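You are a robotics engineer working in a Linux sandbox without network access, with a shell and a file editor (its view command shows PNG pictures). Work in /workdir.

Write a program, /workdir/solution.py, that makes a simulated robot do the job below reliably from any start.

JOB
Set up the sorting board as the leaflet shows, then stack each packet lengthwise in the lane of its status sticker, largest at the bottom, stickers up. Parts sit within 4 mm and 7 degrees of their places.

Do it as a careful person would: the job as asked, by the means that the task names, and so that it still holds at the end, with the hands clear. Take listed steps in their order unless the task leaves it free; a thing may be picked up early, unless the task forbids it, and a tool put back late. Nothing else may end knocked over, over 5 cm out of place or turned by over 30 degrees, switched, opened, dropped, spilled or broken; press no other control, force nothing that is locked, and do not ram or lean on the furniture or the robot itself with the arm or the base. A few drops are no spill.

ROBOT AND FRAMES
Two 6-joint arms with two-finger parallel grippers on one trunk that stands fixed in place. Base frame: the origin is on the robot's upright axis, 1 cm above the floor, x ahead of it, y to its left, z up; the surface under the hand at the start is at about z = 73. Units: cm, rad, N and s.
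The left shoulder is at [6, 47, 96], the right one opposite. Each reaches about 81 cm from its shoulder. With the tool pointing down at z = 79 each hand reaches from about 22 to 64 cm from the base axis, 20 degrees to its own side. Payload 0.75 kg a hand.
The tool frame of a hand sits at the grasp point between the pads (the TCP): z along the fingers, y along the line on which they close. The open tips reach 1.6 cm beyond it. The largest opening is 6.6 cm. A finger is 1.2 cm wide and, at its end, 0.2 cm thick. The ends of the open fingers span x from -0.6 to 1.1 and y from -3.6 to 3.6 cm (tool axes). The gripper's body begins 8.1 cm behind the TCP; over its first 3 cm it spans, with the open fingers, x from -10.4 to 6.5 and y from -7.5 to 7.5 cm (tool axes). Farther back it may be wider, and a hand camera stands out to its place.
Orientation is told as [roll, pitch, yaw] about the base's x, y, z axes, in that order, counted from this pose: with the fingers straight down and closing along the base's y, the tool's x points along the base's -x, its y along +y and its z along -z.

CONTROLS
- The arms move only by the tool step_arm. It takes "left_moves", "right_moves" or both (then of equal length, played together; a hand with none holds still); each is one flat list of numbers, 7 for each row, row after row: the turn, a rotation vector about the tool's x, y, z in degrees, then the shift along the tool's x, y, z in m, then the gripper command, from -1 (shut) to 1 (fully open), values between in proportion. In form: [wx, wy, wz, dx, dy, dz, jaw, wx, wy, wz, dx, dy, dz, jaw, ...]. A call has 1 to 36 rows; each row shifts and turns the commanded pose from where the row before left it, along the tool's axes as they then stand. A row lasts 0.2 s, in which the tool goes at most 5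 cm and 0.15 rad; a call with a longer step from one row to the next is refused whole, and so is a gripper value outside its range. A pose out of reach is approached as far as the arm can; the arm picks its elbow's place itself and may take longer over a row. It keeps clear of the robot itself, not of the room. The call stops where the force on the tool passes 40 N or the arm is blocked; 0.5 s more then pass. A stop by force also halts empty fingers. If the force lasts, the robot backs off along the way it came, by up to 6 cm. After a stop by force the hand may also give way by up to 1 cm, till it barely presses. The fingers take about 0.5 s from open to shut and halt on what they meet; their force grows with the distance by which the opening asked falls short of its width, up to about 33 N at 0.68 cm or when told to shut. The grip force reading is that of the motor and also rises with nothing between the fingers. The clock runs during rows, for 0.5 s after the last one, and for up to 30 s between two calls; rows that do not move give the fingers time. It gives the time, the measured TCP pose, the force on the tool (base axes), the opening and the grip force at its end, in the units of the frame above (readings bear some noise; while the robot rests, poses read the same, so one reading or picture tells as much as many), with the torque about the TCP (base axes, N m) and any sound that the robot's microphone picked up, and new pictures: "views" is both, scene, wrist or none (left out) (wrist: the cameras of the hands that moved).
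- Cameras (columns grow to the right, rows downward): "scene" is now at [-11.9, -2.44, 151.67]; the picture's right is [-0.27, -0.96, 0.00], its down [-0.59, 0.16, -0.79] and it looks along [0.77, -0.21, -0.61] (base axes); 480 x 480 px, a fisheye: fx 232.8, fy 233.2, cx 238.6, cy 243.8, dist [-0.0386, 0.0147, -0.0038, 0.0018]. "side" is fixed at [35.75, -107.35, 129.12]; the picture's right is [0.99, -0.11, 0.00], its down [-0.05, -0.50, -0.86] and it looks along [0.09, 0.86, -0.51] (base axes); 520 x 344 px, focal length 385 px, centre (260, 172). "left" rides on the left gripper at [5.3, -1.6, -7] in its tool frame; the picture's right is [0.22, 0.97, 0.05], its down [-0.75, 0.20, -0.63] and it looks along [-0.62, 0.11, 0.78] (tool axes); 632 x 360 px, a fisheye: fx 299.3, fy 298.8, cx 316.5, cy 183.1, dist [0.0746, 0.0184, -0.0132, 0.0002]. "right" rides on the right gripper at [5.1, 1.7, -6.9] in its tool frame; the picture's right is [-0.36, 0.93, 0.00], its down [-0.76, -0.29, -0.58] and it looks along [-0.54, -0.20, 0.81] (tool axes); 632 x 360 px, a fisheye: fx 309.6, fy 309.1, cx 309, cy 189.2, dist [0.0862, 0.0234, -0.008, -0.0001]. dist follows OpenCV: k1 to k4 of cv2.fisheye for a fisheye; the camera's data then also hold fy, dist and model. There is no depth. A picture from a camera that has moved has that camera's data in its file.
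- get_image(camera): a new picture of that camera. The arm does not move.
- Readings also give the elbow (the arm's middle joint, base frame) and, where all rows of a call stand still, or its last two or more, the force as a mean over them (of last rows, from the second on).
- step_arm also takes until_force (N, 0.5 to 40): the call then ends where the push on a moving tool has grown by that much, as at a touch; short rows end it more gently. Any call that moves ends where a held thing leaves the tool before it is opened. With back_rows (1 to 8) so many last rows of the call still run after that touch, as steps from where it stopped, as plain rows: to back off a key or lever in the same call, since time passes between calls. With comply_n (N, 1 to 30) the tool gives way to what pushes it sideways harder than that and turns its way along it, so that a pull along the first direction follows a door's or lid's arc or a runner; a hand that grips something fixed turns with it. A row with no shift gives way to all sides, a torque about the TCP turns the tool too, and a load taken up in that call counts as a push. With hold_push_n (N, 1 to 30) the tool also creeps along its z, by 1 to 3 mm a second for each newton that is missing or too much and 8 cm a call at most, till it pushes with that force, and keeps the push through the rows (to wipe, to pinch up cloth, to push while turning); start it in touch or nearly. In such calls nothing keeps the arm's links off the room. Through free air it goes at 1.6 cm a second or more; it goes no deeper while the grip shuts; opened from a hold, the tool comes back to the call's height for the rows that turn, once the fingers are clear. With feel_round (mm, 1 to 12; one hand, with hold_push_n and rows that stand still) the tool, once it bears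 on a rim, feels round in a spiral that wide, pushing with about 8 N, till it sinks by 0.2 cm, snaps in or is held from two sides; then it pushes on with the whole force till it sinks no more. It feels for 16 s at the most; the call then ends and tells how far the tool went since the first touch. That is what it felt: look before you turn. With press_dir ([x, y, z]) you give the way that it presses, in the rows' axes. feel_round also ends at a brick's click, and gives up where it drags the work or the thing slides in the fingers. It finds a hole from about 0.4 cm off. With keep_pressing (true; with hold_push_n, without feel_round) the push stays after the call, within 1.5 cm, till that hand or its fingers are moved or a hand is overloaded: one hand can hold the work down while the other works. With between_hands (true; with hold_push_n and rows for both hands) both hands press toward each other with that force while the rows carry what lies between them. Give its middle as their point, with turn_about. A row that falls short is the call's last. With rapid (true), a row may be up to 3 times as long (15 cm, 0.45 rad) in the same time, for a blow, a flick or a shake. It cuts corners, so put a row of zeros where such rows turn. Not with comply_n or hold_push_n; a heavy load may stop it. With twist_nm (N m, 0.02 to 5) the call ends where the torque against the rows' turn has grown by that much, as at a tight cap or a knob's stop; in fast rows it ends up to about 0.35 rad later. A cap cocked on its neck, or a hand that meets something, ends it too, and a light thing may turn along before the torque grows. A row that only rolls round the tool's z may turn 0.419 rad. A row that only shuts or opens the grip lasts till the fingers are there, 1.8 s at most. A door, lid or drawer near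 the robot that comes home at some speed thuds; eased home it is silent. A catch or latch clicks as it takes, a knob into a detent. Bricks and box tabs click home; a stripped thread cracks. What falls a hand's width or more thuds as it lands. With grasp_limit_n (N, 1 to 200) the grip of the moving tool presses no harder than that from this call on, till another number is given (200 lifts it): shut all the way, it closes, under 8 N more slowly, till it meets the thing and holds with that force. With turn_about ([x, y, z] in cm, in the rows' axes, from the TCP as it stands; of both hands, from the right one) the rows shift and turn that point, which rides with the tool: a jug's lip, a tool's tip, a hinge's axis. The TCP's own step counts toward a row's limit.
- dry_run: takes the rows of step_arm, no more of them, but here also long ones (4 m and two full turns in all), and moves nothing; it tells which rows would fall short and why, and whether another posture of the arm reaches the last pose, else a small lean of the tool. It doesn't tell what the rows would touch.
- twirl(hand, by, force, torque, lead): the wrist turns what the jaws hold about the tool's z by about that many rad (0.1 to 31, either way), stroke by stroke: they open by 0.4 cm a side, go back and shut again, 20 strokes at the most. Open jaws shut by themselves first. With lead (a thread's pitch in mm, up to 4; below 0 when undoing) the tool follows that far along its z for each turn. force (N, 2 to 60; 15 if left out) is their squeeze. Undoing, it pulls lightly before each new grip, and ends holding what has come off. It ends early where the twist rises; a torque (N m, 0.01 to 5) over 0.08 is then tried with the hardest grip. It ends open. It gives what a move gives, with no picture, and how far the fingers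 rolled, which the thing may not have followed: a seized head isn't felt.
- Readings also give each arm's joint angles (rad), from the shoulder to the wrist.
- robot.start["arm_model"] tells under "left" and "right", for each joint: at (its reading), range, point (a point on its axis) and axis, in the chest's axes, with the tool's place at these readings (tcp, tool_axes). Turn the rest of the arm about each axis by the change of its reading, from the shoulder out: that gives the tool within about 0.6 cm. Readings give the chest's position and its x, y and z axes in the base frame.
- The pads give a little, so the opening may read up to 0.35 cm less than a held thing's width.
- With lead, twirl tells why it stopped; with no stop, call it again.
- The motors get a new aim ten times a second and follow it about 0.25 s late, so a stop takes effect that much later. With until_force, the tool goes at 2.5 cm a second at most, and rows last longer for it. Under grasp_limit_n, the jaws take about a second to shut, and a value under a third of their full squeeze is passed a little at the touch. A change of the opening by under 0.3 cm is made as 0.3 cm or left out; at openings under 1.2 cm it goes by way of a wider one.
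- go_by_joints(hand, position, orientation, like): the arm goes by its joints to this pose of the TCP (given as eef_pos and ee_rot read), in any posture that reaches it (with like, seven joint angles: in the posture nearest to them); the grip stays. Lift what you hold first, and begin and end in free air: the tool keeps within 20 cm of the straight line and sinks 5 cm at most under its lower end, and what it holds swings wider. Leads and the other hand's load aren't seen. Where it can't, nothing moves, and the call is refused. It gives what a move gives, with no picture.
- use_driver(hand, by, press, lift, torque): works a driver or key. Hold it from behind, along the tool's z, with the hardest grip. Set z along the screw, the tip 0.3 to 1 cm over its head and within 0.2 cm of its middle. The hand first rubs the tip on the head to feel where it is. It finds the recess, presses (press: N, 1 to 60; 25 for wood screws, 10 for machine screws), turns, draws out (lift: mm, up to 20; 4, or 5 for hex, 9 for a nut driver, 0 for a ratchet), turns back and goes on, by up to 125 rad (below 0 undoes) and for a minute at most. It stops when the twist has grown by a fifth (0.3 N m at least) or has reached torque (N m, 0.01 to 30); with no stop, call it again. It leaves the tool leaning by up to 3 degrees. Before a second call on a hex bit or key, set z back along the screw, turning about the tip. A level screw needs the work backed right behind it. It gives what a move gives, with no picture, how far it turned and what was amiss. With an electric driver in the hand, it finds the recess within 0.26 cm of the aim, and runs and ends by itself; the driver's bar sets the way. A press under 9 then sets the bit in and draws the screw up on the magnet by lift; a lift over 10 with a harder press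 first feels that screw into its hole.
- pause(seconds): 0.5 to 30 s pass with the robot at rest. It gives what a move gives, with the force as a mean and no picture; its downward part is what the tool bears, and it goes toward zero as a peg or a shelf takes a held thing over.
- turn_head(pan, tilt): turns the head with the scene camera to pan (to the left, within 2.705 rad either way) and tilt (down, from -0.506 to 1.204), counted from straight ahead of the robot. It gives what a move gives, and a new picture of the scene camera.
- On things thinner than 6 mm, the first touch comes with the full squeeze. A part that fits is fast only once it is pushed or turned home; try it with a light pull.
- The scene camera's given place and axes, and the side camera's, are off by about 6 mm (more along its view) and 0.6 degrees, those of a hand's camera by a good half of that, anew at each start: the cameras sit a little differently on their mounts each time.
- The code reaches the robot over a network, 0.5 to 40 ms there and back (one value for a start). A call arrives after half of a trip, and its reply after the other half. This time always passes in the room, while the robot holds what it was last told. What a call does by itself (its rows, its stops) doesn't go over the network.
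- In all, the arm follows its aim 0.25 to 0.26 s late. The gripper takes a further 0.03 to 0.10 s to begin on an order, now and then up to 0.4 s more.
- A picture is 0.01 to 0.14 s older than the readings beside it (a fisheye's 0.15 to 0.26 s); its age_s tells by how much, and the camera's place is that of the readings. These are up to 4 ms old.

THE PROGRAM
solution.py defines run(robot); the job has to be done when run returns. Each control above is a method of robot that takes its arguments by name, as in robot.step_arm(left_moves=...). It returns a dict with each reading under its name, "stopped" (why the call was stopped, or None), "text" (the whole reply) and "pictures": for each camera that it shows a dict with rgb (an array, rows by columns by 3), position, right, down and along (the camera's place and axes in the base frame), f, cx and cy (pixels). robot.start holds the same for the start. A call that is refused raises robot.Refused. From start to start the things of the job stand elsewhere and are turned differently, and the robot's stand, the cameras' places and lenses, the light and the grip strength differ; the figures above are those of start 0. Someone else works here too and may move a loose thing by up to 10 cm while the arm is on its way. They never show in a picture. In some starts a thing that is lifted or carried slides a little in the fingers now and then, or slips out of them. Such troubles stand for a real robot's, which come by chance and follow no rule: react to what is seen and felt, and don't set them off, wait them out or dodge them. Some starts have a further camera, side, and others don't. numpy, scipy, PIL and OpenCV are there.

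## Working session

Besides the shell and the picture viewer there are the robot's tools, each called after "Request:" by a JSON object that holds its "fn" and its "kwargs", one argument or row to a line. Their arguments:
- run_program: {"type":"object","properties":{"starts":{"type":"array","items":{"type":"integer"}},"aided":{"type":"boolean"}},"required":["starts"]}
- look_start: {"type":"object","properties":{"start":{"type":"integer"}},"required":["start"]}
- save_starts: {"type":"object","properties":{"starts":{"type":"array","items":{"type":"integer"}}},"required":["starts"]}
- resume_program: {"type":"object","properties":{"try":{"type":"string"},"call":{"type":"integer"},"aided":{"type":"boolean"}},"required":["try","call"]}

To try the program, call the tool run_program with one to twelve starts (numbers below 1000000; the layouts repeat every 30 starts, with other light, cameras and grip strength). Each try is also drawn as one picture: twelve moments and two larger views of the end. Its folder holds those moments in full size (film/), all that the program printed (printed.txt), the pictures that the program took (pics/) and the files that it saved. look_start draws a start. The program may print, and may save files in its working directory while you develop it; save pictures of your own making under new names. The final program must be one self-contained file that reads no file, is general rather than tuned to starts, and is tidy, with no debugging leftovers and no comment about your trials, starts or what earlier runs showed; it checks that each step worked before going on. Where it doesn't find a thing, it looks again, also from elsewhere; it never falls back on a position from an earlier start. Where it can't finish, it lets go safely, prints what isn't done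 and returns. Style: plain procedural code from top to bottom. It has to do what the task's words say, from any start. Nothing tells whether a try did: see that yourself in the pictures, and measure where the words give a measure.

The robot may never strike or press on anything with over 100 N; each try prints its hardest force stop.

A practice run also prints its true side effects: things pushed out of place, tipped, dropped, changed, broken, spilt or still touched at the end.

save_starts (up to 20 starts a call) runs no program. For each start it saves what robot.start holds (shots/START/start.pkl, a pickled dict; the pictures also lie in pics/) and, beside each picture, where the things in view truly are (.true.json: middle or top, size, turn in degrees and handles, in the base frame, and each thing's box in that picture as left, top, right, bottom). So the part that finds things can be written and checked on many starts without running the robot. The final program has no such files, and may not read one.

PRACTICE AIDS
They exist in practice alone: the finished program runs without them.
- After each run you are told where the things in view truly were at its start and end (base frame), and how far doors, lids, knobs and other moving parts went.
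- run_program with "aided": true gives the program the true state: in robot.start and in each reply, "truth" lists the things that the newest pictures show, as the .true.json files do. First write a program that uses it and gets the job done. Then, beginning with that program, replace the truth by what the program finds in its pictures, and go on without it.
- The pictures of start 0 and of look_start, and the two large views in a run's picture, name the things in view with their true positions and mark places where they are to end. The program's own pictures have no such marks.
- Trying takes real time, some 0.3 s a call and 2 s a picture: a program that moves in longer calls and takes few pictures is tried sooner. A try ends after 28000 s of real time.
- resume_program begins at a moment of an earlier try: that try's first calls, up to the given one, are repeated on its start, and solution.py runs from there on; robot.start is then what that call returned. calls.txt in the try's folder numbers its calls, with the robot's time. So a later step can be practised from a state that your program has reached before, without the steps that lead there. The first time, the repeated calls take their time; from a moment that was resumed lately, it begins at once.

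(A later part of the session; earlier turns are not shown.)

View /workdir/runs/030_start74/film.png

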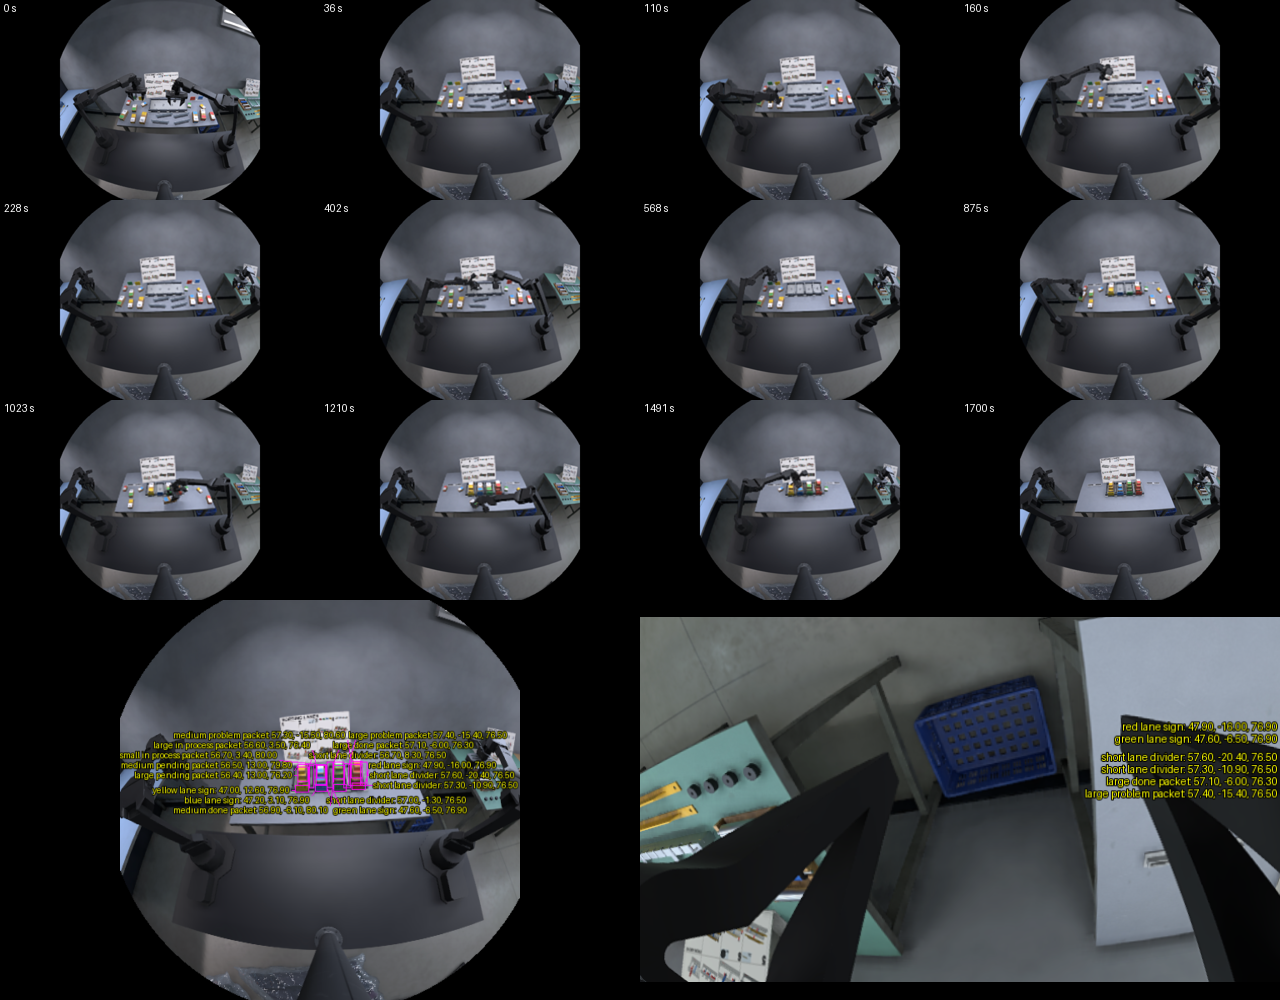

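```bash
cd /workdir; for d in runs/030_*; do echo $d $(grep "^END small" $d/o.txt | sed 's/END small//; s/packet//; s/seat mm//; s/  */ /g'); done; grep -E "#(62[5-9]|63[0-9]|64[0-9]) " runs/030_start67/o.txt | sed 's/  */ /g' | cut -d'#' -f2- | cut -c1-190 | head -40;  grep -E "#(68[0-9]) " runs/030_start71/o.txt | sed 's/  */ /g' | cut -d'#' -f2- | cut -c1-190 | head -20
```

```text
runs/030_start67 yellow 4 [ 1. -1.2 0.7] deg 0.7 blue 1 [0.3 0.6 0.6] deg 1.0 green 1 [0.7 0.3 0.3] deg 0.2 red 1 [-0.1 -0.9 0.7] deg 0.5
runs/030_start70 yellow 2 [ 1.4 -1.2 0.2] deg 0.5 blue 2 [-1.1 -0.1 0.3] deg 0.5 green 1 [-0.2 -0.1 -0.2] deg 0.3 red 1 [1.3 0.5 0.4] deg 0.6
runs/030_start71 yellow 1 [ 0.1 -0.5 1.2] deg 0.2 blue 1 [-2.8 0.4 1. ] deg 0.9 green 1 [ 0.2 -0.2 0.4] deg 0.7 red 1 [1.1 0.9 1. ] deg 0.7
runs/030_start72 yellow 1 [-1.7 0.9 -0.2] deg 0.3 blue 2 [0.9 0.6 0. ] deg 0.9 green 1 [ 2.1 -1.8 -0.7] deg 1.0 red 2 [-1.6 -1.2 0.1] deg 0.9
runs/030_start74 yellow 3 [ 0.7 -0.8 0.7] deg 0.8 blue 2 [ 0.1 -1. 1.2] deg 0.5 green 2 [-0.1 -0.8 0.7] deg 0.9 red 2 [-1.1 -0.8 0.9] deg 0.4
runs/030_start77 yellow 1 [0.6 0.1 0.3] deg 0.2 blue 2 [-0.9 -0.6 1. ] deg 0.4 green 2 [ 0.1 -0.9 0.3] deg 1.0 red 2 [-0. -0.9 -0. ] deg 0.5
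625 set_jaws left 0 = True open 4.12 N 15.5
625 pinch left small blue packet l[l-38 tip[0. 2. 1.6] r0 c0.9] = True 
626 glide left 1.20 True = True calls 1 mm [ 2.5 -1.7 4.4] deg 0.5 F [ 6. -3. -4.]
627 glide left 2.20 True = True calls 1 mm [-0.2 -0.6 2.7] deg 0.4 F [10. -8. -4.]
627 take = True 
627 > carry left move(l[l-38 tip[0. 2. 1.6] r0 c0.9] -> l[l-38 tip[0. 2. 1.6] r0 c0.9] at [34. -5. 74.6] yaw 0 last False c4.3)
627 > deliver left move(l[l-38 tip[0. 2. 1.6] r0 c0.9] -> l[l-38 tip[0. 2. 1.6] r0 c0.9] at [34. -5. 74.6] yaw 0 last False c4.3) 0
629 > lower left move(l[l-38 tip[0. 2. 1.6] r0 c0.9] -> l[l-38 tip[0. 2. 1.6] r0 c0.9] at [34. -5. 74.6] yaw 0 last False c4.3) None False
630 fit242 small blue packet v1 sup 0.33 paint 0.46 n 129 mm [-1.1 5.7 -3.5] deg [ 2.9 0.8 -0.9]
630 fit243 small blue packet v1 sup 0.33 paint 0.46 n 129 mm [-1.2 5.8 -3.6] deg [ 3. 0.9 -0.9]
630 fit244 small blue packet v1 sup 0.42 paint 0.72 n 166 mm [ 0.6 4.6 -32. ] deg [19.9 -0.4 0.3]
631 glide left 0.70 True = True calls 1 mm [-0.1 4.3 -0.4] deg 0.8 F [ 0. -1. 5.]
632 settle left = True calls 1 mm [-2.3 2.6 -0.1] deg 1.1 F [-4. 5. 5.]
633 fit245 small blue packet v1 sup 0.42 paint 0.76 n 165 mm [0.5 0. 0.4] deg [-0.1 -0.7 -0.3]
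633 fit246 small blue packet v1 sup 0.42 paint 0.76 n 165 mm [0.5 0.1 0.4] deg [-0.1 -0.7 -0.3]
633 fit247 small blue packet v1 sup 0.56 paint 0.96 n 182 mm [ 0.4 5. -5.4] deg [21.1 -0.9 0.3]
633 lower = None 
634 glide left 1.20 True = True calls 1 mm [-0.8 3.2 -3.4] deg 0.8 F [ 6. -6. -7.]
634 deliver = False 
634 plan_carry left True = move(l[l-79 tip[0. 4. 3.5] r0 c0.0] -> r[l15 tip[ 0. -1.3 1.6] r0 c0.4] at [47. 7.2 90.2] yaw -3 last False c4.6) 
634 > hand_over left move(l[l-79 tip[0. 4. 3.5] r0 c0.0] -> r[l15 tip[ 0. -1.3 1.6] r0 c0.4] at [47. 7.2 90.2] yaw -3 last False c4.6)
637 go_to_see right small blue packet = True 
639 fit248 small blue packet v2 sup 0.36 paint 0.83 n 353 mm [-0.1 2.1 1.4] deg [ 1. -0.3 -0.2]
639 fit249 small blue packet v2 sup 0.53 paint 0.92 n 330 mm [ 0. 7.2 12.5] deg [ 2.9 -1.8 2.2]
639 fit250 small blue packet v2 sup 0.54 paint 0.92 n 330 mm [ 0. 7.2 12.5] deg [ 2.9 -1.8 2.2]
642 fit251 small blue packet v2 sup 0.55 paint 0.89 n 321 mm [-1.8 -0.2 -1.8] deg [ 0.2 1.7 -2.3]
642 fit252 small blue packet v2 sup 0.60 paint 0.98 n 328 mm [-1.8 -1.1 -3.6] deg [-0.3 1.8 -1.8]
642 fit253 small blue packet v2 sup 0.55 paint 0.89 n 323 mm [-1.8 -0.3 -1.9] deg [ 0.1 1.7 -2.2]
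643 glide right 0.70 True = True calls 1 mm [-1.6 0.2 -1.4] deg 0.4 F [-7. -8. 0.]
643 settle right [0.2 0.2 0.3] = True calls 0 mm [-1.6 0.2 -1.4] deg 0.4 F [-7. -8. 0.]
645 fit254 small blue packet v2 sup 0.62 paint 0.98 n 298 mm [ 0.2 -0.1 -0. ] deg [-0.1 -0.3 0.1]
645 fit255 small blue packet v2 sup 0.62 paint 0.98 n 298 mm [ 0.2 -0.1 -0. ] deg [-0.1 -0.3 0.1]
645 fit256 small blue packet v2 sup 0.62 paint 0.98 n 297 mm [ 0.2 -0.1 0. ] deg [-0.1 -0.3 0.1]
646 glide right 0.70 True = True calls 1 mm [-0.9 0.9 -1.4] deg 0.2 F [-7. -8. 1.]
646 settle right [0.2 0.2 0.3] = True calls 0 mm [-0.9 0.9 -1.4] deg 0.2 F [-7. -8. 1.]
647 set_jaws right 0 = True open 4.12 N 15.3
647 pinch right small blue packet r[l15 tip[ 0. -1.3 1.6] r0 c0.4] = True 
648 set_jaws left 5.58 = True open 5.60 N 0.0
649 glide left 1.20 True = True calls 1 mm [ 1.3 0.4 -3.6] deg 0.2 F [ 9. -5. -1.]
649 hand_over = right 
680 fit262 small green packet v1 sup 0.63 paint 0.97 n 116 mm [-0.1 0.1 -0.1] deg [0.2 0.1 0.1]
680 fit263 small green packet v1 sup 0.63 paint 0.97 n 116 mm [-0.1 0.1 -0.1] deg [0.2 0.1 0.1]
680 fit264 small green packet v1 sup 0.63 paint 0.97 n 115 mm [-0. 0.1 -0. ] deg [0.1 0.1 0.1]
681 glide right 0.70 True = True calls 1 mm [ 0.9 -1. -2. ] deg 0.4 F [-10. -9. 0.]
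687 settle right = False calls 6 mm [-0.5 -0. -3.6] deg 2.1 F [-14. -10. -0.]
687 lower = None 
688 glide right 1.20 True = True calls 1 mm [0.6 0.9 2.9] deg 0.4 F [-0. -2. -5.]
688 deliver = False 
688 plan_carry right True = move(r[l16 tip[ 0. -0.6 1.4] r0 c0.0] -> r[l16 tip[ 0. -0.6 1.4] r0 c0.6] at [ 57.1 -11.1 83.1] yaw -89 last True c0.6) 
688 > deliver right move(r[l16 tip[ 0. -0.6 1.4] r0 c0.0] -> r[l16 tip[ 0. -0.6 1.4] r0 c0.6] at [ 57.1 -11.1 83.1] yaw -89 last True c0.6) 1
```

```bash
cd /workdir && cat src/20_edges.py src/25_models.py src/27_parts.py src/30_arm.py
```

```text
# ---------------------------------------------------------------- fitting edge models to pictures
# An edge model has one row for each sample: place (3), direction of the edge (3) and the
# direction toward its brighter side (3; zeros where that is not known).

def line(a, b, brighter=(0, 0, 0), step=0.35):
    a, b = np.array(a, float), np.array(b, float)
    count = max(1, round(np.linalg.norm(b - a) / step))
    share = (np.arange(count)[:, None] + 0.5) / count
    return np.c_[a + share * (b - a), np.tile(np.r_[unit(b - a), brighter], (count, 1))]


def slopes(view, blur):
    """Colour gradients of a picture relative to its local brightness: [d/du rgb], [d/dv rgb]."""
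    soft = cv2.GaussianBlur(view["rgb"].astype(np.float32), (0, 0), blur)
    level = cv2.GaussianBlur(cv2.transform(soft, np.full((1, 3), 1 / 3)), (0, 0), 1.7 * blur + 1)[..., None] + 25
    gain = np.float32(np.hypot(blur, 1.0) / 8) / level
    return cv2.Sobel(soft, -1, 1, 0) * gain, cv2.Sobel(soft, -1, 0, 1) * gain


def strength(gradient, polarity):
    """How much colour gradients across an edge look like that edge."""
    return np.where(polarity == 0, np.sqrt((gradient ** 2).mean(-1)), gradient.mean(-1) * polarity)


def edges_in_view(view, edges, T, scale, own, others):
    """The visible samples: indices, places, pixels, normals in the picture and polarities."""
    points, eye = apply(T, edges[:, :3] * scale), view["T"][:3, 3]
    index = np.flatnonzero(in_sight(view, project(view, points)))
    index = index[~hidden(eye, points[index], placed(own, T, scale))]
    index = index[~hidden(eye, points[index], others, 0.15)]
    points = points[index]
    pixels = project(view, points)
    along = unit(project(view, points + 0.02 * edges[index, 3:6] @ T[:3, :3].T) - pixels)
    normal = along[:, ::-1] * [1, -1]
    toward = project(view, points + 0.02 * edges[index, 6:9] @ T[:3, :3].T) - pixels
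    return index, points, pixels, normal, np.sign(np.round((toward * normal).sum(1), 6))


def flow(view, points, origin, modes):
    """Pixel motion of points for each mode (shift, turn about the origin, growth)."""
    arm = (points - origin)[:, None]
    motion = modes[:, :3] + np.cross(modes[:, 3:6], arm) + modes[:, 6:] * arm
    return (project(view, points[:, None] + 0.001 * motion) - project(view, points)[:, None]) / 0.001


def edge_candidates(view, pixels, normal, polarity, reach):
    """Offsets along the normals, and strengths, of the edges near each sample."""
    steps = np.arange(-reach - 2.0, reach + 2.1)
    path = pixels[:, None] + steps[:, None] * normal[:, None]
    side = (normal[:, ::-1] * [1, -1])[:, None]
    profile = sum(sample(view["rgb"], path + s * side) for s in (-1.3, 0, 1.3)) / 3
    free = in_sight(view, path, 1)
    slope = strength((profile[:, 2:] - profile[:, :-2]) / 2, polarity[:, None])
    before, peak, after = slope[:, :-2], slope[:, 1:-1], slope[:, 2:]
    level = (profile[:, 4:] + profile[:, :-4]).mean(2) / 2 + 25
    power = np.where((peak > before) & (peak >= after) & (peak > 0) & free[:, 4:] & free[:, :-4], peak / level, 0)
    offset = steps[2:-2] + np.clip(0.5 * (after - before) / np.maximum(2 * peak - before - after, 1e-6), -1, 1)
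    return offset, power


def distinct_best(score, places, apart, count):
    """Indices of the best places that lie that far apart."""
    best, left = [], np.argsort(-score)[:2000]
    while len(best) < count and len(left):
        best.append(left[0])
        left = left[np.linalg.norm(places[left] - places[left[0]], axis=1) > apart]
    return best


def search_edges(views, edges, T, scale, modes, own, others):
    """The mixes of modes that lay the model best on the pictures' edges, by a narrowing search."""
    random = np.random.default_rng(0)
    seen = []
    for view in views:
        _, points, pixels, normal, polarity = edges_in_view(view, edges, T, scale, own, others)
        some = random.permutation(len(points))[:220]
        if len(some) >= 8:
            seen.append((view, pixels[some], normal[some].astype(np.float32), polarity[some].astype(np.float32),
                         flow(view, points[some], T[:3, 3], modes)))
    if not seen:
        return []
    motion = np.concatenate([s[4] for s in seen])
    metric = np.einsum("nmk,nlk->ml", motion, motion) / len(motion) + 1e-6 * np.eye(len(modes))
    spread = np.sqrt(np.trace(metric))
    mixes = 1.2 * random.normal(size=(2500 if spread > 12 else 900, len(modes)))
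    for blur in [b for b in (6, 4, 2.5, 1.5) if b < max(spread / 2, 2)] + [0.8]:
        score = np.zeros(len(mixes))
        for view, pixels, normal, polarity, motion in seen:
            where = pixels + np.tensordot(mixes, motion, (1, 1))
            du, dv = (sample(s, where) for s in slopes(view, blur))
            power = strength(du * normal[:, :1] + dv * normal[:, 1:], polarity)
            score += np.where(in_sight(view, where), power / (np.abs(power) + 0.08), 0.15).sum(1)
        score = score / sum(len(s[1]) for s in seen) - 0.002 * (mixes ** 2).sum(1)
        best = mixes[distinct_best(score, mixes @ np.linalg.cholesky(metric), max(0.8 * blur, 2), 20)]
        stride = np.linalg.cholesky(np.linalg.inv(metric / (0.6 * blur) ** 2 + 6 * np.eye(len(modes))))
        parents = (len(best) * random.random(600) ** 2).astype(int)
        mixes = np.r_[best, best[parents] + random.normal(size=(len(parents), len(modes))) @ stride.T]
    return best[:3]


def refine_edges(views, edges, T, scale, modes, own, others, mix):
    """Draws the model from a mix of modes onto the nearest edges. "support" is the share that it meets."""
    fit = {"T": T, "scale": scale, "support": 0.0, "count": 0, "information": np.zeros((7, 7)), "mix": mix}
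    for reach, widths in ((6, (2.5, 2, 1.5)), (4, (1.5, 1.2, 1.0)), (3, (0.9, 0.8))):
        now, size = twisted(T, mix @ modes), scale * (1 + mix @ modes[:, 6])
        parts = []
        for view in views:
            _, points, pixels, normal, polarity = edges_in_view(view, edges, now, size, own, others)
            if len(points):
                motion = np.einsum("nmk,nk->nm", flow(view, points, now[:3, 3], np.eye(7)), normal)
                parts.append((motion,) + edge_candidates(view, pixels, normal, polarity, reach))
        if sum(len(p[0]) for p in parts) < 8:
            return fit
        motion, offset, power = (np.concatenate(p) for p in zip(*parts))
        rate, trust, base = motion @ modes.T, power ** 2 / (power ** 2 + 0.04 ** 2), mix
        rows = np.arange(len(rate))
        for width in widths:
            miss = offset - (rate @ (mix - base))[:, None]
            weight = trust * np.exp(-0.5 * (miss / width) ** 2)
            pick = (weight * (power + 0.05) ** 0.5).argmax(1)
            miss, weight = miss[rows, pick], weight[rows, pick]
            mix = mix + np.linalg.solve((rate.T * weight) @ rate + np.eye(len(mix)), (rate.T * weight) @ miss - mix)
    return {"T": twisted(T, mix @ modes), "scale": scale * (1 + mix @ modes[:, 6]), "support": weight.mean(),
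            "count": len(weight), "information": (motion.T * weight) @ motion, "mix": mix}


def fit_edges(views, edges, T, scale, modes, own=(), others=()):
    """Fits a model that may move by a mix of modes (each row is one standard deviation)."""
    model = views, edges, T, scale, np.pad(modes, ((0, 0), (0, 7 - modes.shape[1]))), own, others
    fits = [refine_edges(*model, mix) for mix in (np.zeros(len(modes)), *search_edges(*model))]
    return max(fits, key=lambda fit: fit["support"] - 0.002 * fit["mix"] @ fit["mix"])


def modes_about(pivot, origin, twists):
    """Twists about a pivot, told as twists about another origin."""
    return np.c_[twists[:, :3] + np.cross(twists[:, 3:6], origin - pivot), twists[:, 3:]]


# ---------------------------------------------------------------- the kit
# All sizes are those of a kit of scale 1. The board's frame lies in the middle of its floor,
# x along the lanes and away from the signs, y to the left.

LANES = (15.0, 5.0, -5.0, -15.0)
SLOTS = (10.0, 0.0, -10.0, -20.0)
PLATE, RAIL_TOP, POCKET_X, POCKET_TOP = 0.85, 1.95, -9.87, 1.37
# The pockets for the signs, the two rails, the wall and the plate.
BOARD_BOXES = ([block(-10.5, -9.2, y - 3.58, y + 3.58, 0, POCKET_TOP) for y in LANES]
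               + [block(8 * s, 9.2 * s, -21.5, 21.5, 0, RAIL_TOP) for s in (1, -1)]
               + [block(-8, 8, 20.02, 20.6, 0, 4.1), block(-10.65, 9.2, -21.5, 21.5, -PLATE, 0)])
# Outlines of the lane numbers: the lane's y, then x and y of each corner in 0.01 cm.
NUMERALS = (
    (15, [169, 23, 126, 90, 108, 105, 74, 101, 112, 34, 105, 23, -114, 23, -124, 31, -124, 102, -133, 109, -164,
          108, -170, 101, -169, -115, -159, -123, -135, -123, -125, -116, -124, -54, -109, -43, 165, -41, 171,
          -21]),
    (5, [159, 70, 144, 90, 121, 106, 92, 116, 81, 112, 79, 57, 117, 31, 125, -5, 119, -25, 105, -39, 70, -45, 48,
          -38, 27, -23, -33, 46, -91, 101, -130, 121, -167, 120, -173, 111, -170, -111, -162, -116, -133, -116,
          -121, -110, -121, 29, -115, 39, -96, 32, -21, -55, 29, -98, 70, -110, 92, -110, 126, -100, 155, -74, 172,
          -28, 174, 20]),
    (-5, [172, 27, 162, 64, 148, 88, 124, 108, 91, 117, 84, 110, 81, 64, 116, 36, 124, 16, 124, -9, 110, -31, 81,
          -43, 52, -36, 32, -11, 26, 35, -14, 39, -21, 32, -24, -8, -36, -35, -62, -50, -93, -48, -112, -33, -123,
          -6, -118, 32, -75, 70, -79, 117, -93, 124, -131, 106, -158, 76, -171, 34, -171, -28, -165, -54, -149, -84,
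          -128, -103, -105, -112, -62, -115, -35, -105, -16, -88, 5, -50, 46, -98, 71, -106, 100, -106, 131, -95,
          158, -68, 172, -21]),
    (-15, [97, -24, -46, -24, -54, -10, -51, 67, -46, 72, -30, 67, 85, -8]),
    (-15, [171, -21, 162, -8, -40, 125, -56, 131, -90, 131, -99, 125, -99, -18, -111, -26, -165, -28, -170, -34,
          -170, -79, -160, -88, -108, -89, -99, -99, -96, -130, -60, -134, -53, -126, -53, -98, -41, -88, 165, -86,
          171, -78]),
)


def board_edges():
    edges = []
    for lane, figure in NUMERALS:
        points = np.pad(np.reshape(figure, (-1, 2)) / 100, ((0, 0), (0, 1))) + lane * Y
        edges += [line(a, b, np.cross(b - a, Z)) for a, b in zip(points, np.roll(points, -1, 0))]
    for s in (1, -1):
        inner, outer = 7.99 * s, 9.195 * s
        for y in SLOTS:
            edges += [line((inner, y + 0.7, 0), (inner, y + 9.3, 0), (-s, 0, -1), 0.45)]
            edges += [line((x, y + 0.7, RAIL_TOP), (x, y + 9.3, RAIL_TOP), step=0.45) for x in (inner, outer)]
            edges += [line((8.15 * s, y + 0.39 * e, RAIL_TOP), (8.85 * s, y + 0.39 * e, RAIL_TOP), e * Y, 0.2)
                      for e in (1, -1)]
        for y in (21.49, -21.49):
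            edges += [line((inner, y, RAIL_TOP), (outer, y, RAIL_TOP))]
            edges += [line((x, y, 0.2), (x, y, 1.8)) for x in (inner, outer)]
        edges += [line((inner, y, 2.2), (inner, y, 3.9)) for y in (20.02, 20.6)]
    edges += [line((-7, 20.02, 0), (7, 20.02, 0), (0, -1, -1), 0.45), line((-7, -21.42, 0), (7, -21.42, 0), step=0.6)]
    edges += [line((-7.5, y, 4.1), (7.5, y, 4.1), step=0.6) for y in (20.02, 20.6)]
    edges += [line((-10.65, -21, -0.6), (-10.65, 21, -0.6), (-1, 0, -1), 1.0)]
    edges += [line((-9.2, y - 1, 0), (-9.2, y + 1, 0), (-1, 0, -1)) for y in SLOTS[:3]]
    for y in LANES:
        for x, z, brighter in ((-10.5, 0.02, -X - Z), (-10.5, POCKET_TOP, X + Z), (-9.26, POCKET_TOP, -X)):
            edges += [line((x, y - 3.3, z), (x, y + 3.3, z), brighter, 0.45)]
        for e in (1, -1):
            edges += [line((-10.4, y + 3.58 * e, 0), (-9.4, y + 3.58 * e, 0), (0, e, -1)),
                      line((-10.5, y + 3.58 * e, 0.1), (-10.5, y + 3.58 * e, 1.3))]
    return np.concatenate(edges)


BOARD_EDGES = board_edges()
COLOURS = ("yellow", "blue", "green", "red")
PLAIN, BROWN = 4, 5
# Width, length and height of each packet, and the skew in degrees of its label and of its sticker.
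PACKETS = {"large": {"yellow": (5.5, 13.4, 4.2, 1.0, -2.0), "blue": (5.3, 12.8, 4.6, -0.8, 0.9),
                     "green": (5.6, 12.5, 4.4, -1.7, 3.2), "red": (5.4, 13.1, 4.8, -0.5, -0.4)},
           "medium": {"yellow": (4.9, 10.4, 3.4, 0.9, -1.9), "green": (5.0, 9.5, 3.6, -1.7, 3.0),
                      "red": (4.8, 10.1, 4.0, 1.3, -3.3)},
           "small": {"yellow": (4.3, 7.5, 2.6, 0.7, -0.6), "blue": (4.1, 7.0, 3.0, -1.4, 1.1),
                     "green": (4.4, 6.6, 2.8, -1.2, 0.5), "red": (4.2, 7.2, 3.2, 0.3, -0.6)}}
SIGN_SIZE, DIVIDER_SIZE = (0.5, 6.4, 5.8), (2.4, 17.7, 5.0)
FOOT_LENGTH, FOOT_TOP, SHEET, RACK_PLATE = 15.2, 0.27, 0.3, 0.5
HALF_TURN = pose(axes=turn(np.pi * Z))
FACES_DOWN = [np.eye(3)] + [turn(a * DEG) for a in (90 * Y, -90 * Y, 180 * Y, 90 * X, -90 * X)]


# A part's frame lies in the middle of its underside, with y along its length. Its skin has one
# row for each sample: place (3), outward normal (3), paint, and a weight that is negative for
# samples beside the part, where that paint should not be seen.

def outline(x, y0, y1, z, inside=0):
    """Edges of a level rectangle whose inside is brighter (1), darker (-1) or either (0)."""
    points = np.array([(-x, y0, z), (x, y0, z), (x, y1, z), (-x, y1, z)])
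    return [line(a, b, inside * np.cross(Z, b - a), 0.3) for a, b in zip(points, np.roll(points, -1, 0))]


def box_edges(size):
    x, y, z = np.array(size) * [0.5, 0.5, 1]
    uprights = [line((a, b, 0), (a, b, z), step=0.3) for a in (x, -x) for b in (y, -y)]
    return outline(x, -y, y, 0) + outline(x, -y, y, z) + uprights


def box_skin(size, paint):
    rows, half = [], np.array(size) / 2
    for normal in (X, Y, Z, -X, -Y, -Z):
        span = np.maximum(half - 0.8, 0) * (normal == 0)
        for offset in itertools.product(*(np.linspace(-s, s, int(s / 0.55) + 1) for s in span)):
            place = offset + half * (normal + Z)
            if paint(place, normal) is not None:
                rows.append([*place, *normal, paint(place, normal), 1 if paint(place, normal) < PLAIN else 0.4])
                outward = np.sign(offset) * np.isclose(np.abs(offset), span)
                if outward.any() and paint(place, normal) != PLAIN:
                    rows.append([*(place + 1.4 * outward), *normal, paint(place, normal), -0.8 * rows[-1][-1]])
    return np.array(rows)


def make_part(name, kind, colour, size, shown, edges, skin):
    """A part is a box of some size; its rounded corners show the edges of a box that is a little smaller."""
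    return {"name": name, "kind": kind, "colour": colour, "size": np.array(size), "rests": FACES_DOWN,
            "boxes": [(pose(size[2] / 2 * Z), np.array(size))], "opaque": [(pose(shown[2] / 2 * Z), np.array(shown))],
            "edges": np.concatenate(edges), "skin": skin, "T": None, "lost_at": None, "missed_in": None, "seat": None,
            "step": None, "tries": 0, "accepted": False}


def make_packet(grade, colour):
    """A carton with a label and a sticker on top, and a tag of the sticker's colour on each end."""
    (width, length, height, label_skew, sticker_skew), code = PACKETS[grade][colour], COLOURS.index(colour)
    size, label, sticker = (width, length, height), length / 2 - 0.46, min(length / 2 - 0.4, 3.65)

    def paint(place, normal):
        if normal[2] > 0:
            return code if place[1] < 0.5 + sticker - length / 2 else PLAIN if place[1] > 0 else BROWN
        return None if normal[1] else BROWN

    def patch(middle, span, skew, inside):
        rows = np.concatenate(outline(width / 2 - 0.38, -span / 2, span / 2, height - 0.1, inside))
        return (rows.reshape(-1, 3) @ turn(skew * DEG * Z).T).reshape(-1, 9) + middle * np.eye(9)[1]

    shown = np.subtract(size, (0.13, 0.15, 0.26))
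    edges = box_edges(shown) + [patch((length - label) / 2 - 0.37, label, label_skew, 1),
                                patch((sticker - length) / 2 + 0.487, sticker, sticker_skew, 0)]
    tags = [[x, end * length / 2, 0.45 * height, 0, end, 0, code, 1] for end in (1, -1) for x in (-1, -0.3, 0.3, 1)]
    skin = np.r_[box_skin(size, paint), tags]
    return make_part(f"{grade} {colour} packet", "packet", colour, size, shown, edges, skin)


def make_sign(colour):
    skin, shown = box_skin(SIGN_SIZE, lambda place, normal: COLOURS.index(colour)), (0.5, 6.3, 5.7)
    return make_part(f"{colour} sign", "sign", colour, SIGN_SIZE, shown, box_edges(shown), skin)


def make_divider(number):
    x, y, z = np.array(DIVIDER_SIZE) * [0.5, 0.5, 1]
    half, lying = FOOT_LENGTH / 2, np.pi / 2 + np.arctan((x - SHEET / 2) / z)
    edges = (outline(x, -half, half, 0) + outline(x, -half, half, FOOT_TOP) + outline(0.13, 0.5 - y, y - 0.5, z, 1)
             + [line((0, end, 0.3), (0, end, z - 0.5), step=0.3) for end in (y, -y)]
             + [line((face, -half, FOOT_TOP), (face, half, FOOT_TOP), step=0.8) for face in (SHEET / 2, -SHEET / 2)])
    foot = block(-x, x, -half, half, 0, FOOT_TOP)
    part = make_part(f"divider {number}", "divider", None, DIVIDER_SIZE, DIVIDER_SIZE, edges, np.zeros((0, 8)))
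    part.update(boxes=[block(-SHEET / 2, SHEET / 2, -y, y, 0, z), foot],
                opaque=[block(-SHEET / 2, SHEET / 2, -half, half, 0, 1.6 * FOOT_TOP), foot],
                rests=[np.eye(3), turn(lying * Y), turn(-lying * Y)])
    return part


def make_parts():
    return ([make_packet(grade, colour) for grade in PACKETS for colour in PACKETS[grade]]
            + [make_sign(colour) for colour in COLOURS] + [make_divider(i + 1) for i in range(len(SLOTS))])


# ---------------------------------------------------------------- arm kinematics

HANDS = ("left", "right")
SIDE = {"left": 1, "right": -1}
OTHER = {"left": "right", "right": "left"}
JOINT_AXES = np.array([Z, Y, Y, Z, Y, Z])
LINKS = np.array([[0, 0, 0], [5.955, 0, 30], [0, 0, 20], [0, 0, 10], [0, 0, 10.48], [0, 0, 9.5]])
JOINT_LOW = np.array([-1.7, -1.0, 0.4, -2.0, 0.2, -3.0])
JOINT_HIGH = np.array([1.7, 1.2, 2.7, 2.0, 2.15, 3.0])
JOINT_SPARE = np.array([0.02, 0.025, 0.08, 0.05, 0.05, 0.08])
FINGERS_DOWN = np.diag([-1.0, 1.0, -1.0])
WIDE = 6.6


def shoulder(hand):
    return np.array([6.0, 47.0 * SIDE[hand], 96.0])


def chain(hand, q):
    """Tool pose, and a point and the direction of each joint's axis."""
    place, axes, points, directions = shoulder(hand), np.eye(3), [], []
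    for axis, angle, link in zip(JOINT_AXES, q, LINKS):
        points.append(place)
        directions.append(axes @ axis)
        axes = axes @ turn(axis * angle)
        place = place + axes @ link
    return pose(place, axes), np.array(points), np.array(directions)


def solve(hand, T):
    """Joint angles (elbow up) for one or many tool poses."""
    wrist = T[..., :3, 3] - 19.98 * T[..., :3, 2] - shoulder(hand)
    upper, crank = np.hypot(5.955, 30), np.arctan2(5.955, 30)
    bend = np.arccos(np.clip(((wrist ** 2).sum(-1) - upper ** 2 - 900) / (60 * upper), -1, 0.99))
    waist = np.arctan2(wrist[..., 1], wrist[..., 0])
    lean = (np.arctan2(np.hypot(wrist[..., 0], wrist[..., 1]), wrist[..., 2])
            - np.arctan2(30 * np.sin(bend), upper + 30 * np.cos(bend)) - crank)
    forearm = turns(Z, waist) @ turns(Y, lean + bend + crank)
    M = np.swapaxes(forearm, -1, -2) @ T[..., :3, :3]
    return np.stack([waist, lean, bend + crank, np.arctan2(M[..., 1, 2], M[..., 0, 2]),
                     np.arccos(np.clip(M[..., 2, 2], -1, 1)), np.arctan2(M[..., 2, 1], -M[..., 2, 0])], -1)


def reachable(arm, T, spare=0.0):
    q = solve(arm["hand"], T) - arm["offsets"]
    return ((q > JOINT_LOW + spare * JOINT_SPARE) & (q < JOINT_HIGH - spare * JOINT_SPARE)).all(-1)


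def lag(q, direction):
    """Where the joints rest relative to their aims after moving in a direction (0: mid-friction)."""
    elbow, forearm = 30.6 * np.sin(q[1] + 0.196), 30 * np.sin(q[1] + q[2])
    lever = elbow + 0.55 * forearm
    middle = np.array([0, 0.555 * lever + 4.1, 0.265 * forearm - 0.7, 0, 0, 0])
    friction = np.array([3.5, 0.335 * lever + 8.7, 0.095 * forearm + 4.8, 3.2, 4.0, 3.4])
    return (middle - direction * friction) / 1000


# ---------------------------------------------------------------- the gripper's shape
# Sections of a finger: z, x from and to, y from and to (counted outward from the opening).
FINGER = ((1.6, -0.17, 0.81, 0, 0.22), (-2.6, -1.66, 1.68, 0.41, 2.05), (-3.6, -2.0, 2.45, 0.5, 2.45),
          (-4.4, -2.3, 2.85, 0.58, 2.8), (-5.4, -2.5, 2.8, 0.68, 3.0), (-8.1, -2.0, 2.0, 0.7, 3.3))
TIP, PINCH = np.array([0.32, 0, 1.6]), np.array([0.32, 0, 1.25])


def frustum(a, b, side=1, outward=0.0):
    return np.array([(s[1 + i], side * (outward + s[3 + j]), s[0]) for i in (0, 1) for j in (0, 1) for s in (a, b)])


def finger_pieces(width, sections=FINGER):
    return np.array([frustum(a, b, side, width / 2) for a, b in zip(sections, sections[1:]) for side in (1, -1)])


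def body_boxes(arm):
    """In the tool's frame: the fingers' rail, the wrist, the bracket, the camera and its stalk."""
    x, y, z = arm["camera"][:3, 3]
    return [block(-2.4, 2.4, -7.5, 7.5, -10.8, -7.5), block(-3.2, 3.2, -3.8, 3.8, -22, -10.8),
            block(-10.4, -2.4, -2.8, 2.8, -14, -8.3), (arm["camera"] @ pose(-0.8 * Z), np.array([2.2, 1.7, 1.7])),
            block(2, x, y - 0.5, y + 0.5, z - 1.5, z)]


def gripper_pieces(arm, width):
    return np.concatenate([finger_pieces(width), [corners(box) for box in body_boxes(arm)]])


def gripper_boxes(arm, width):
    slices = finger_pieces(width, list(np.linspace(FINGER[0], FINGER[1], 5)) + list(FINGER[2:]))
    return [block(*np.c_[piece.min(0), piece.max(0)].ravel()) for piece in slices] + body_boxes(arm)


def finger_edges(width):
    edges = []
    for s in (1, -1):
        y = s * width / 2
        edges += [line((-0.17, y, 1.6), (-1.8, y + 0.45 * s, -3), -X, 0.2),
                  line((-0.17, y, 1.6), (0.81, y, 1.6), Z, 0.1),
                  line((0.81, y + 0.22 * s, 1.6), (1.54, y + 1.78 * s, -2), s * Y, 0.2)]
    return np.concatenate(edges)


def blank_out(view, pieces, spare):
    """Marks the picture of convex pieces as not to be used."""
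    share = np.linspace(0, 1, 5)[:, None, None]
    for piece in pieces:
        points = np.concatenate([piece + share * (piece[np.arange(8) ^ bit] - piece) for bit in (1, 2, 4)])
        cv2.fillConvexPoly(view["free"], cv2.convexHull(project(view, points.reshape(-1, 3)).astype(np.int32)), 0)
    view["free"] = cv2.erode(view["free"], np.ones((2 * spare + 1,) * 2))
```

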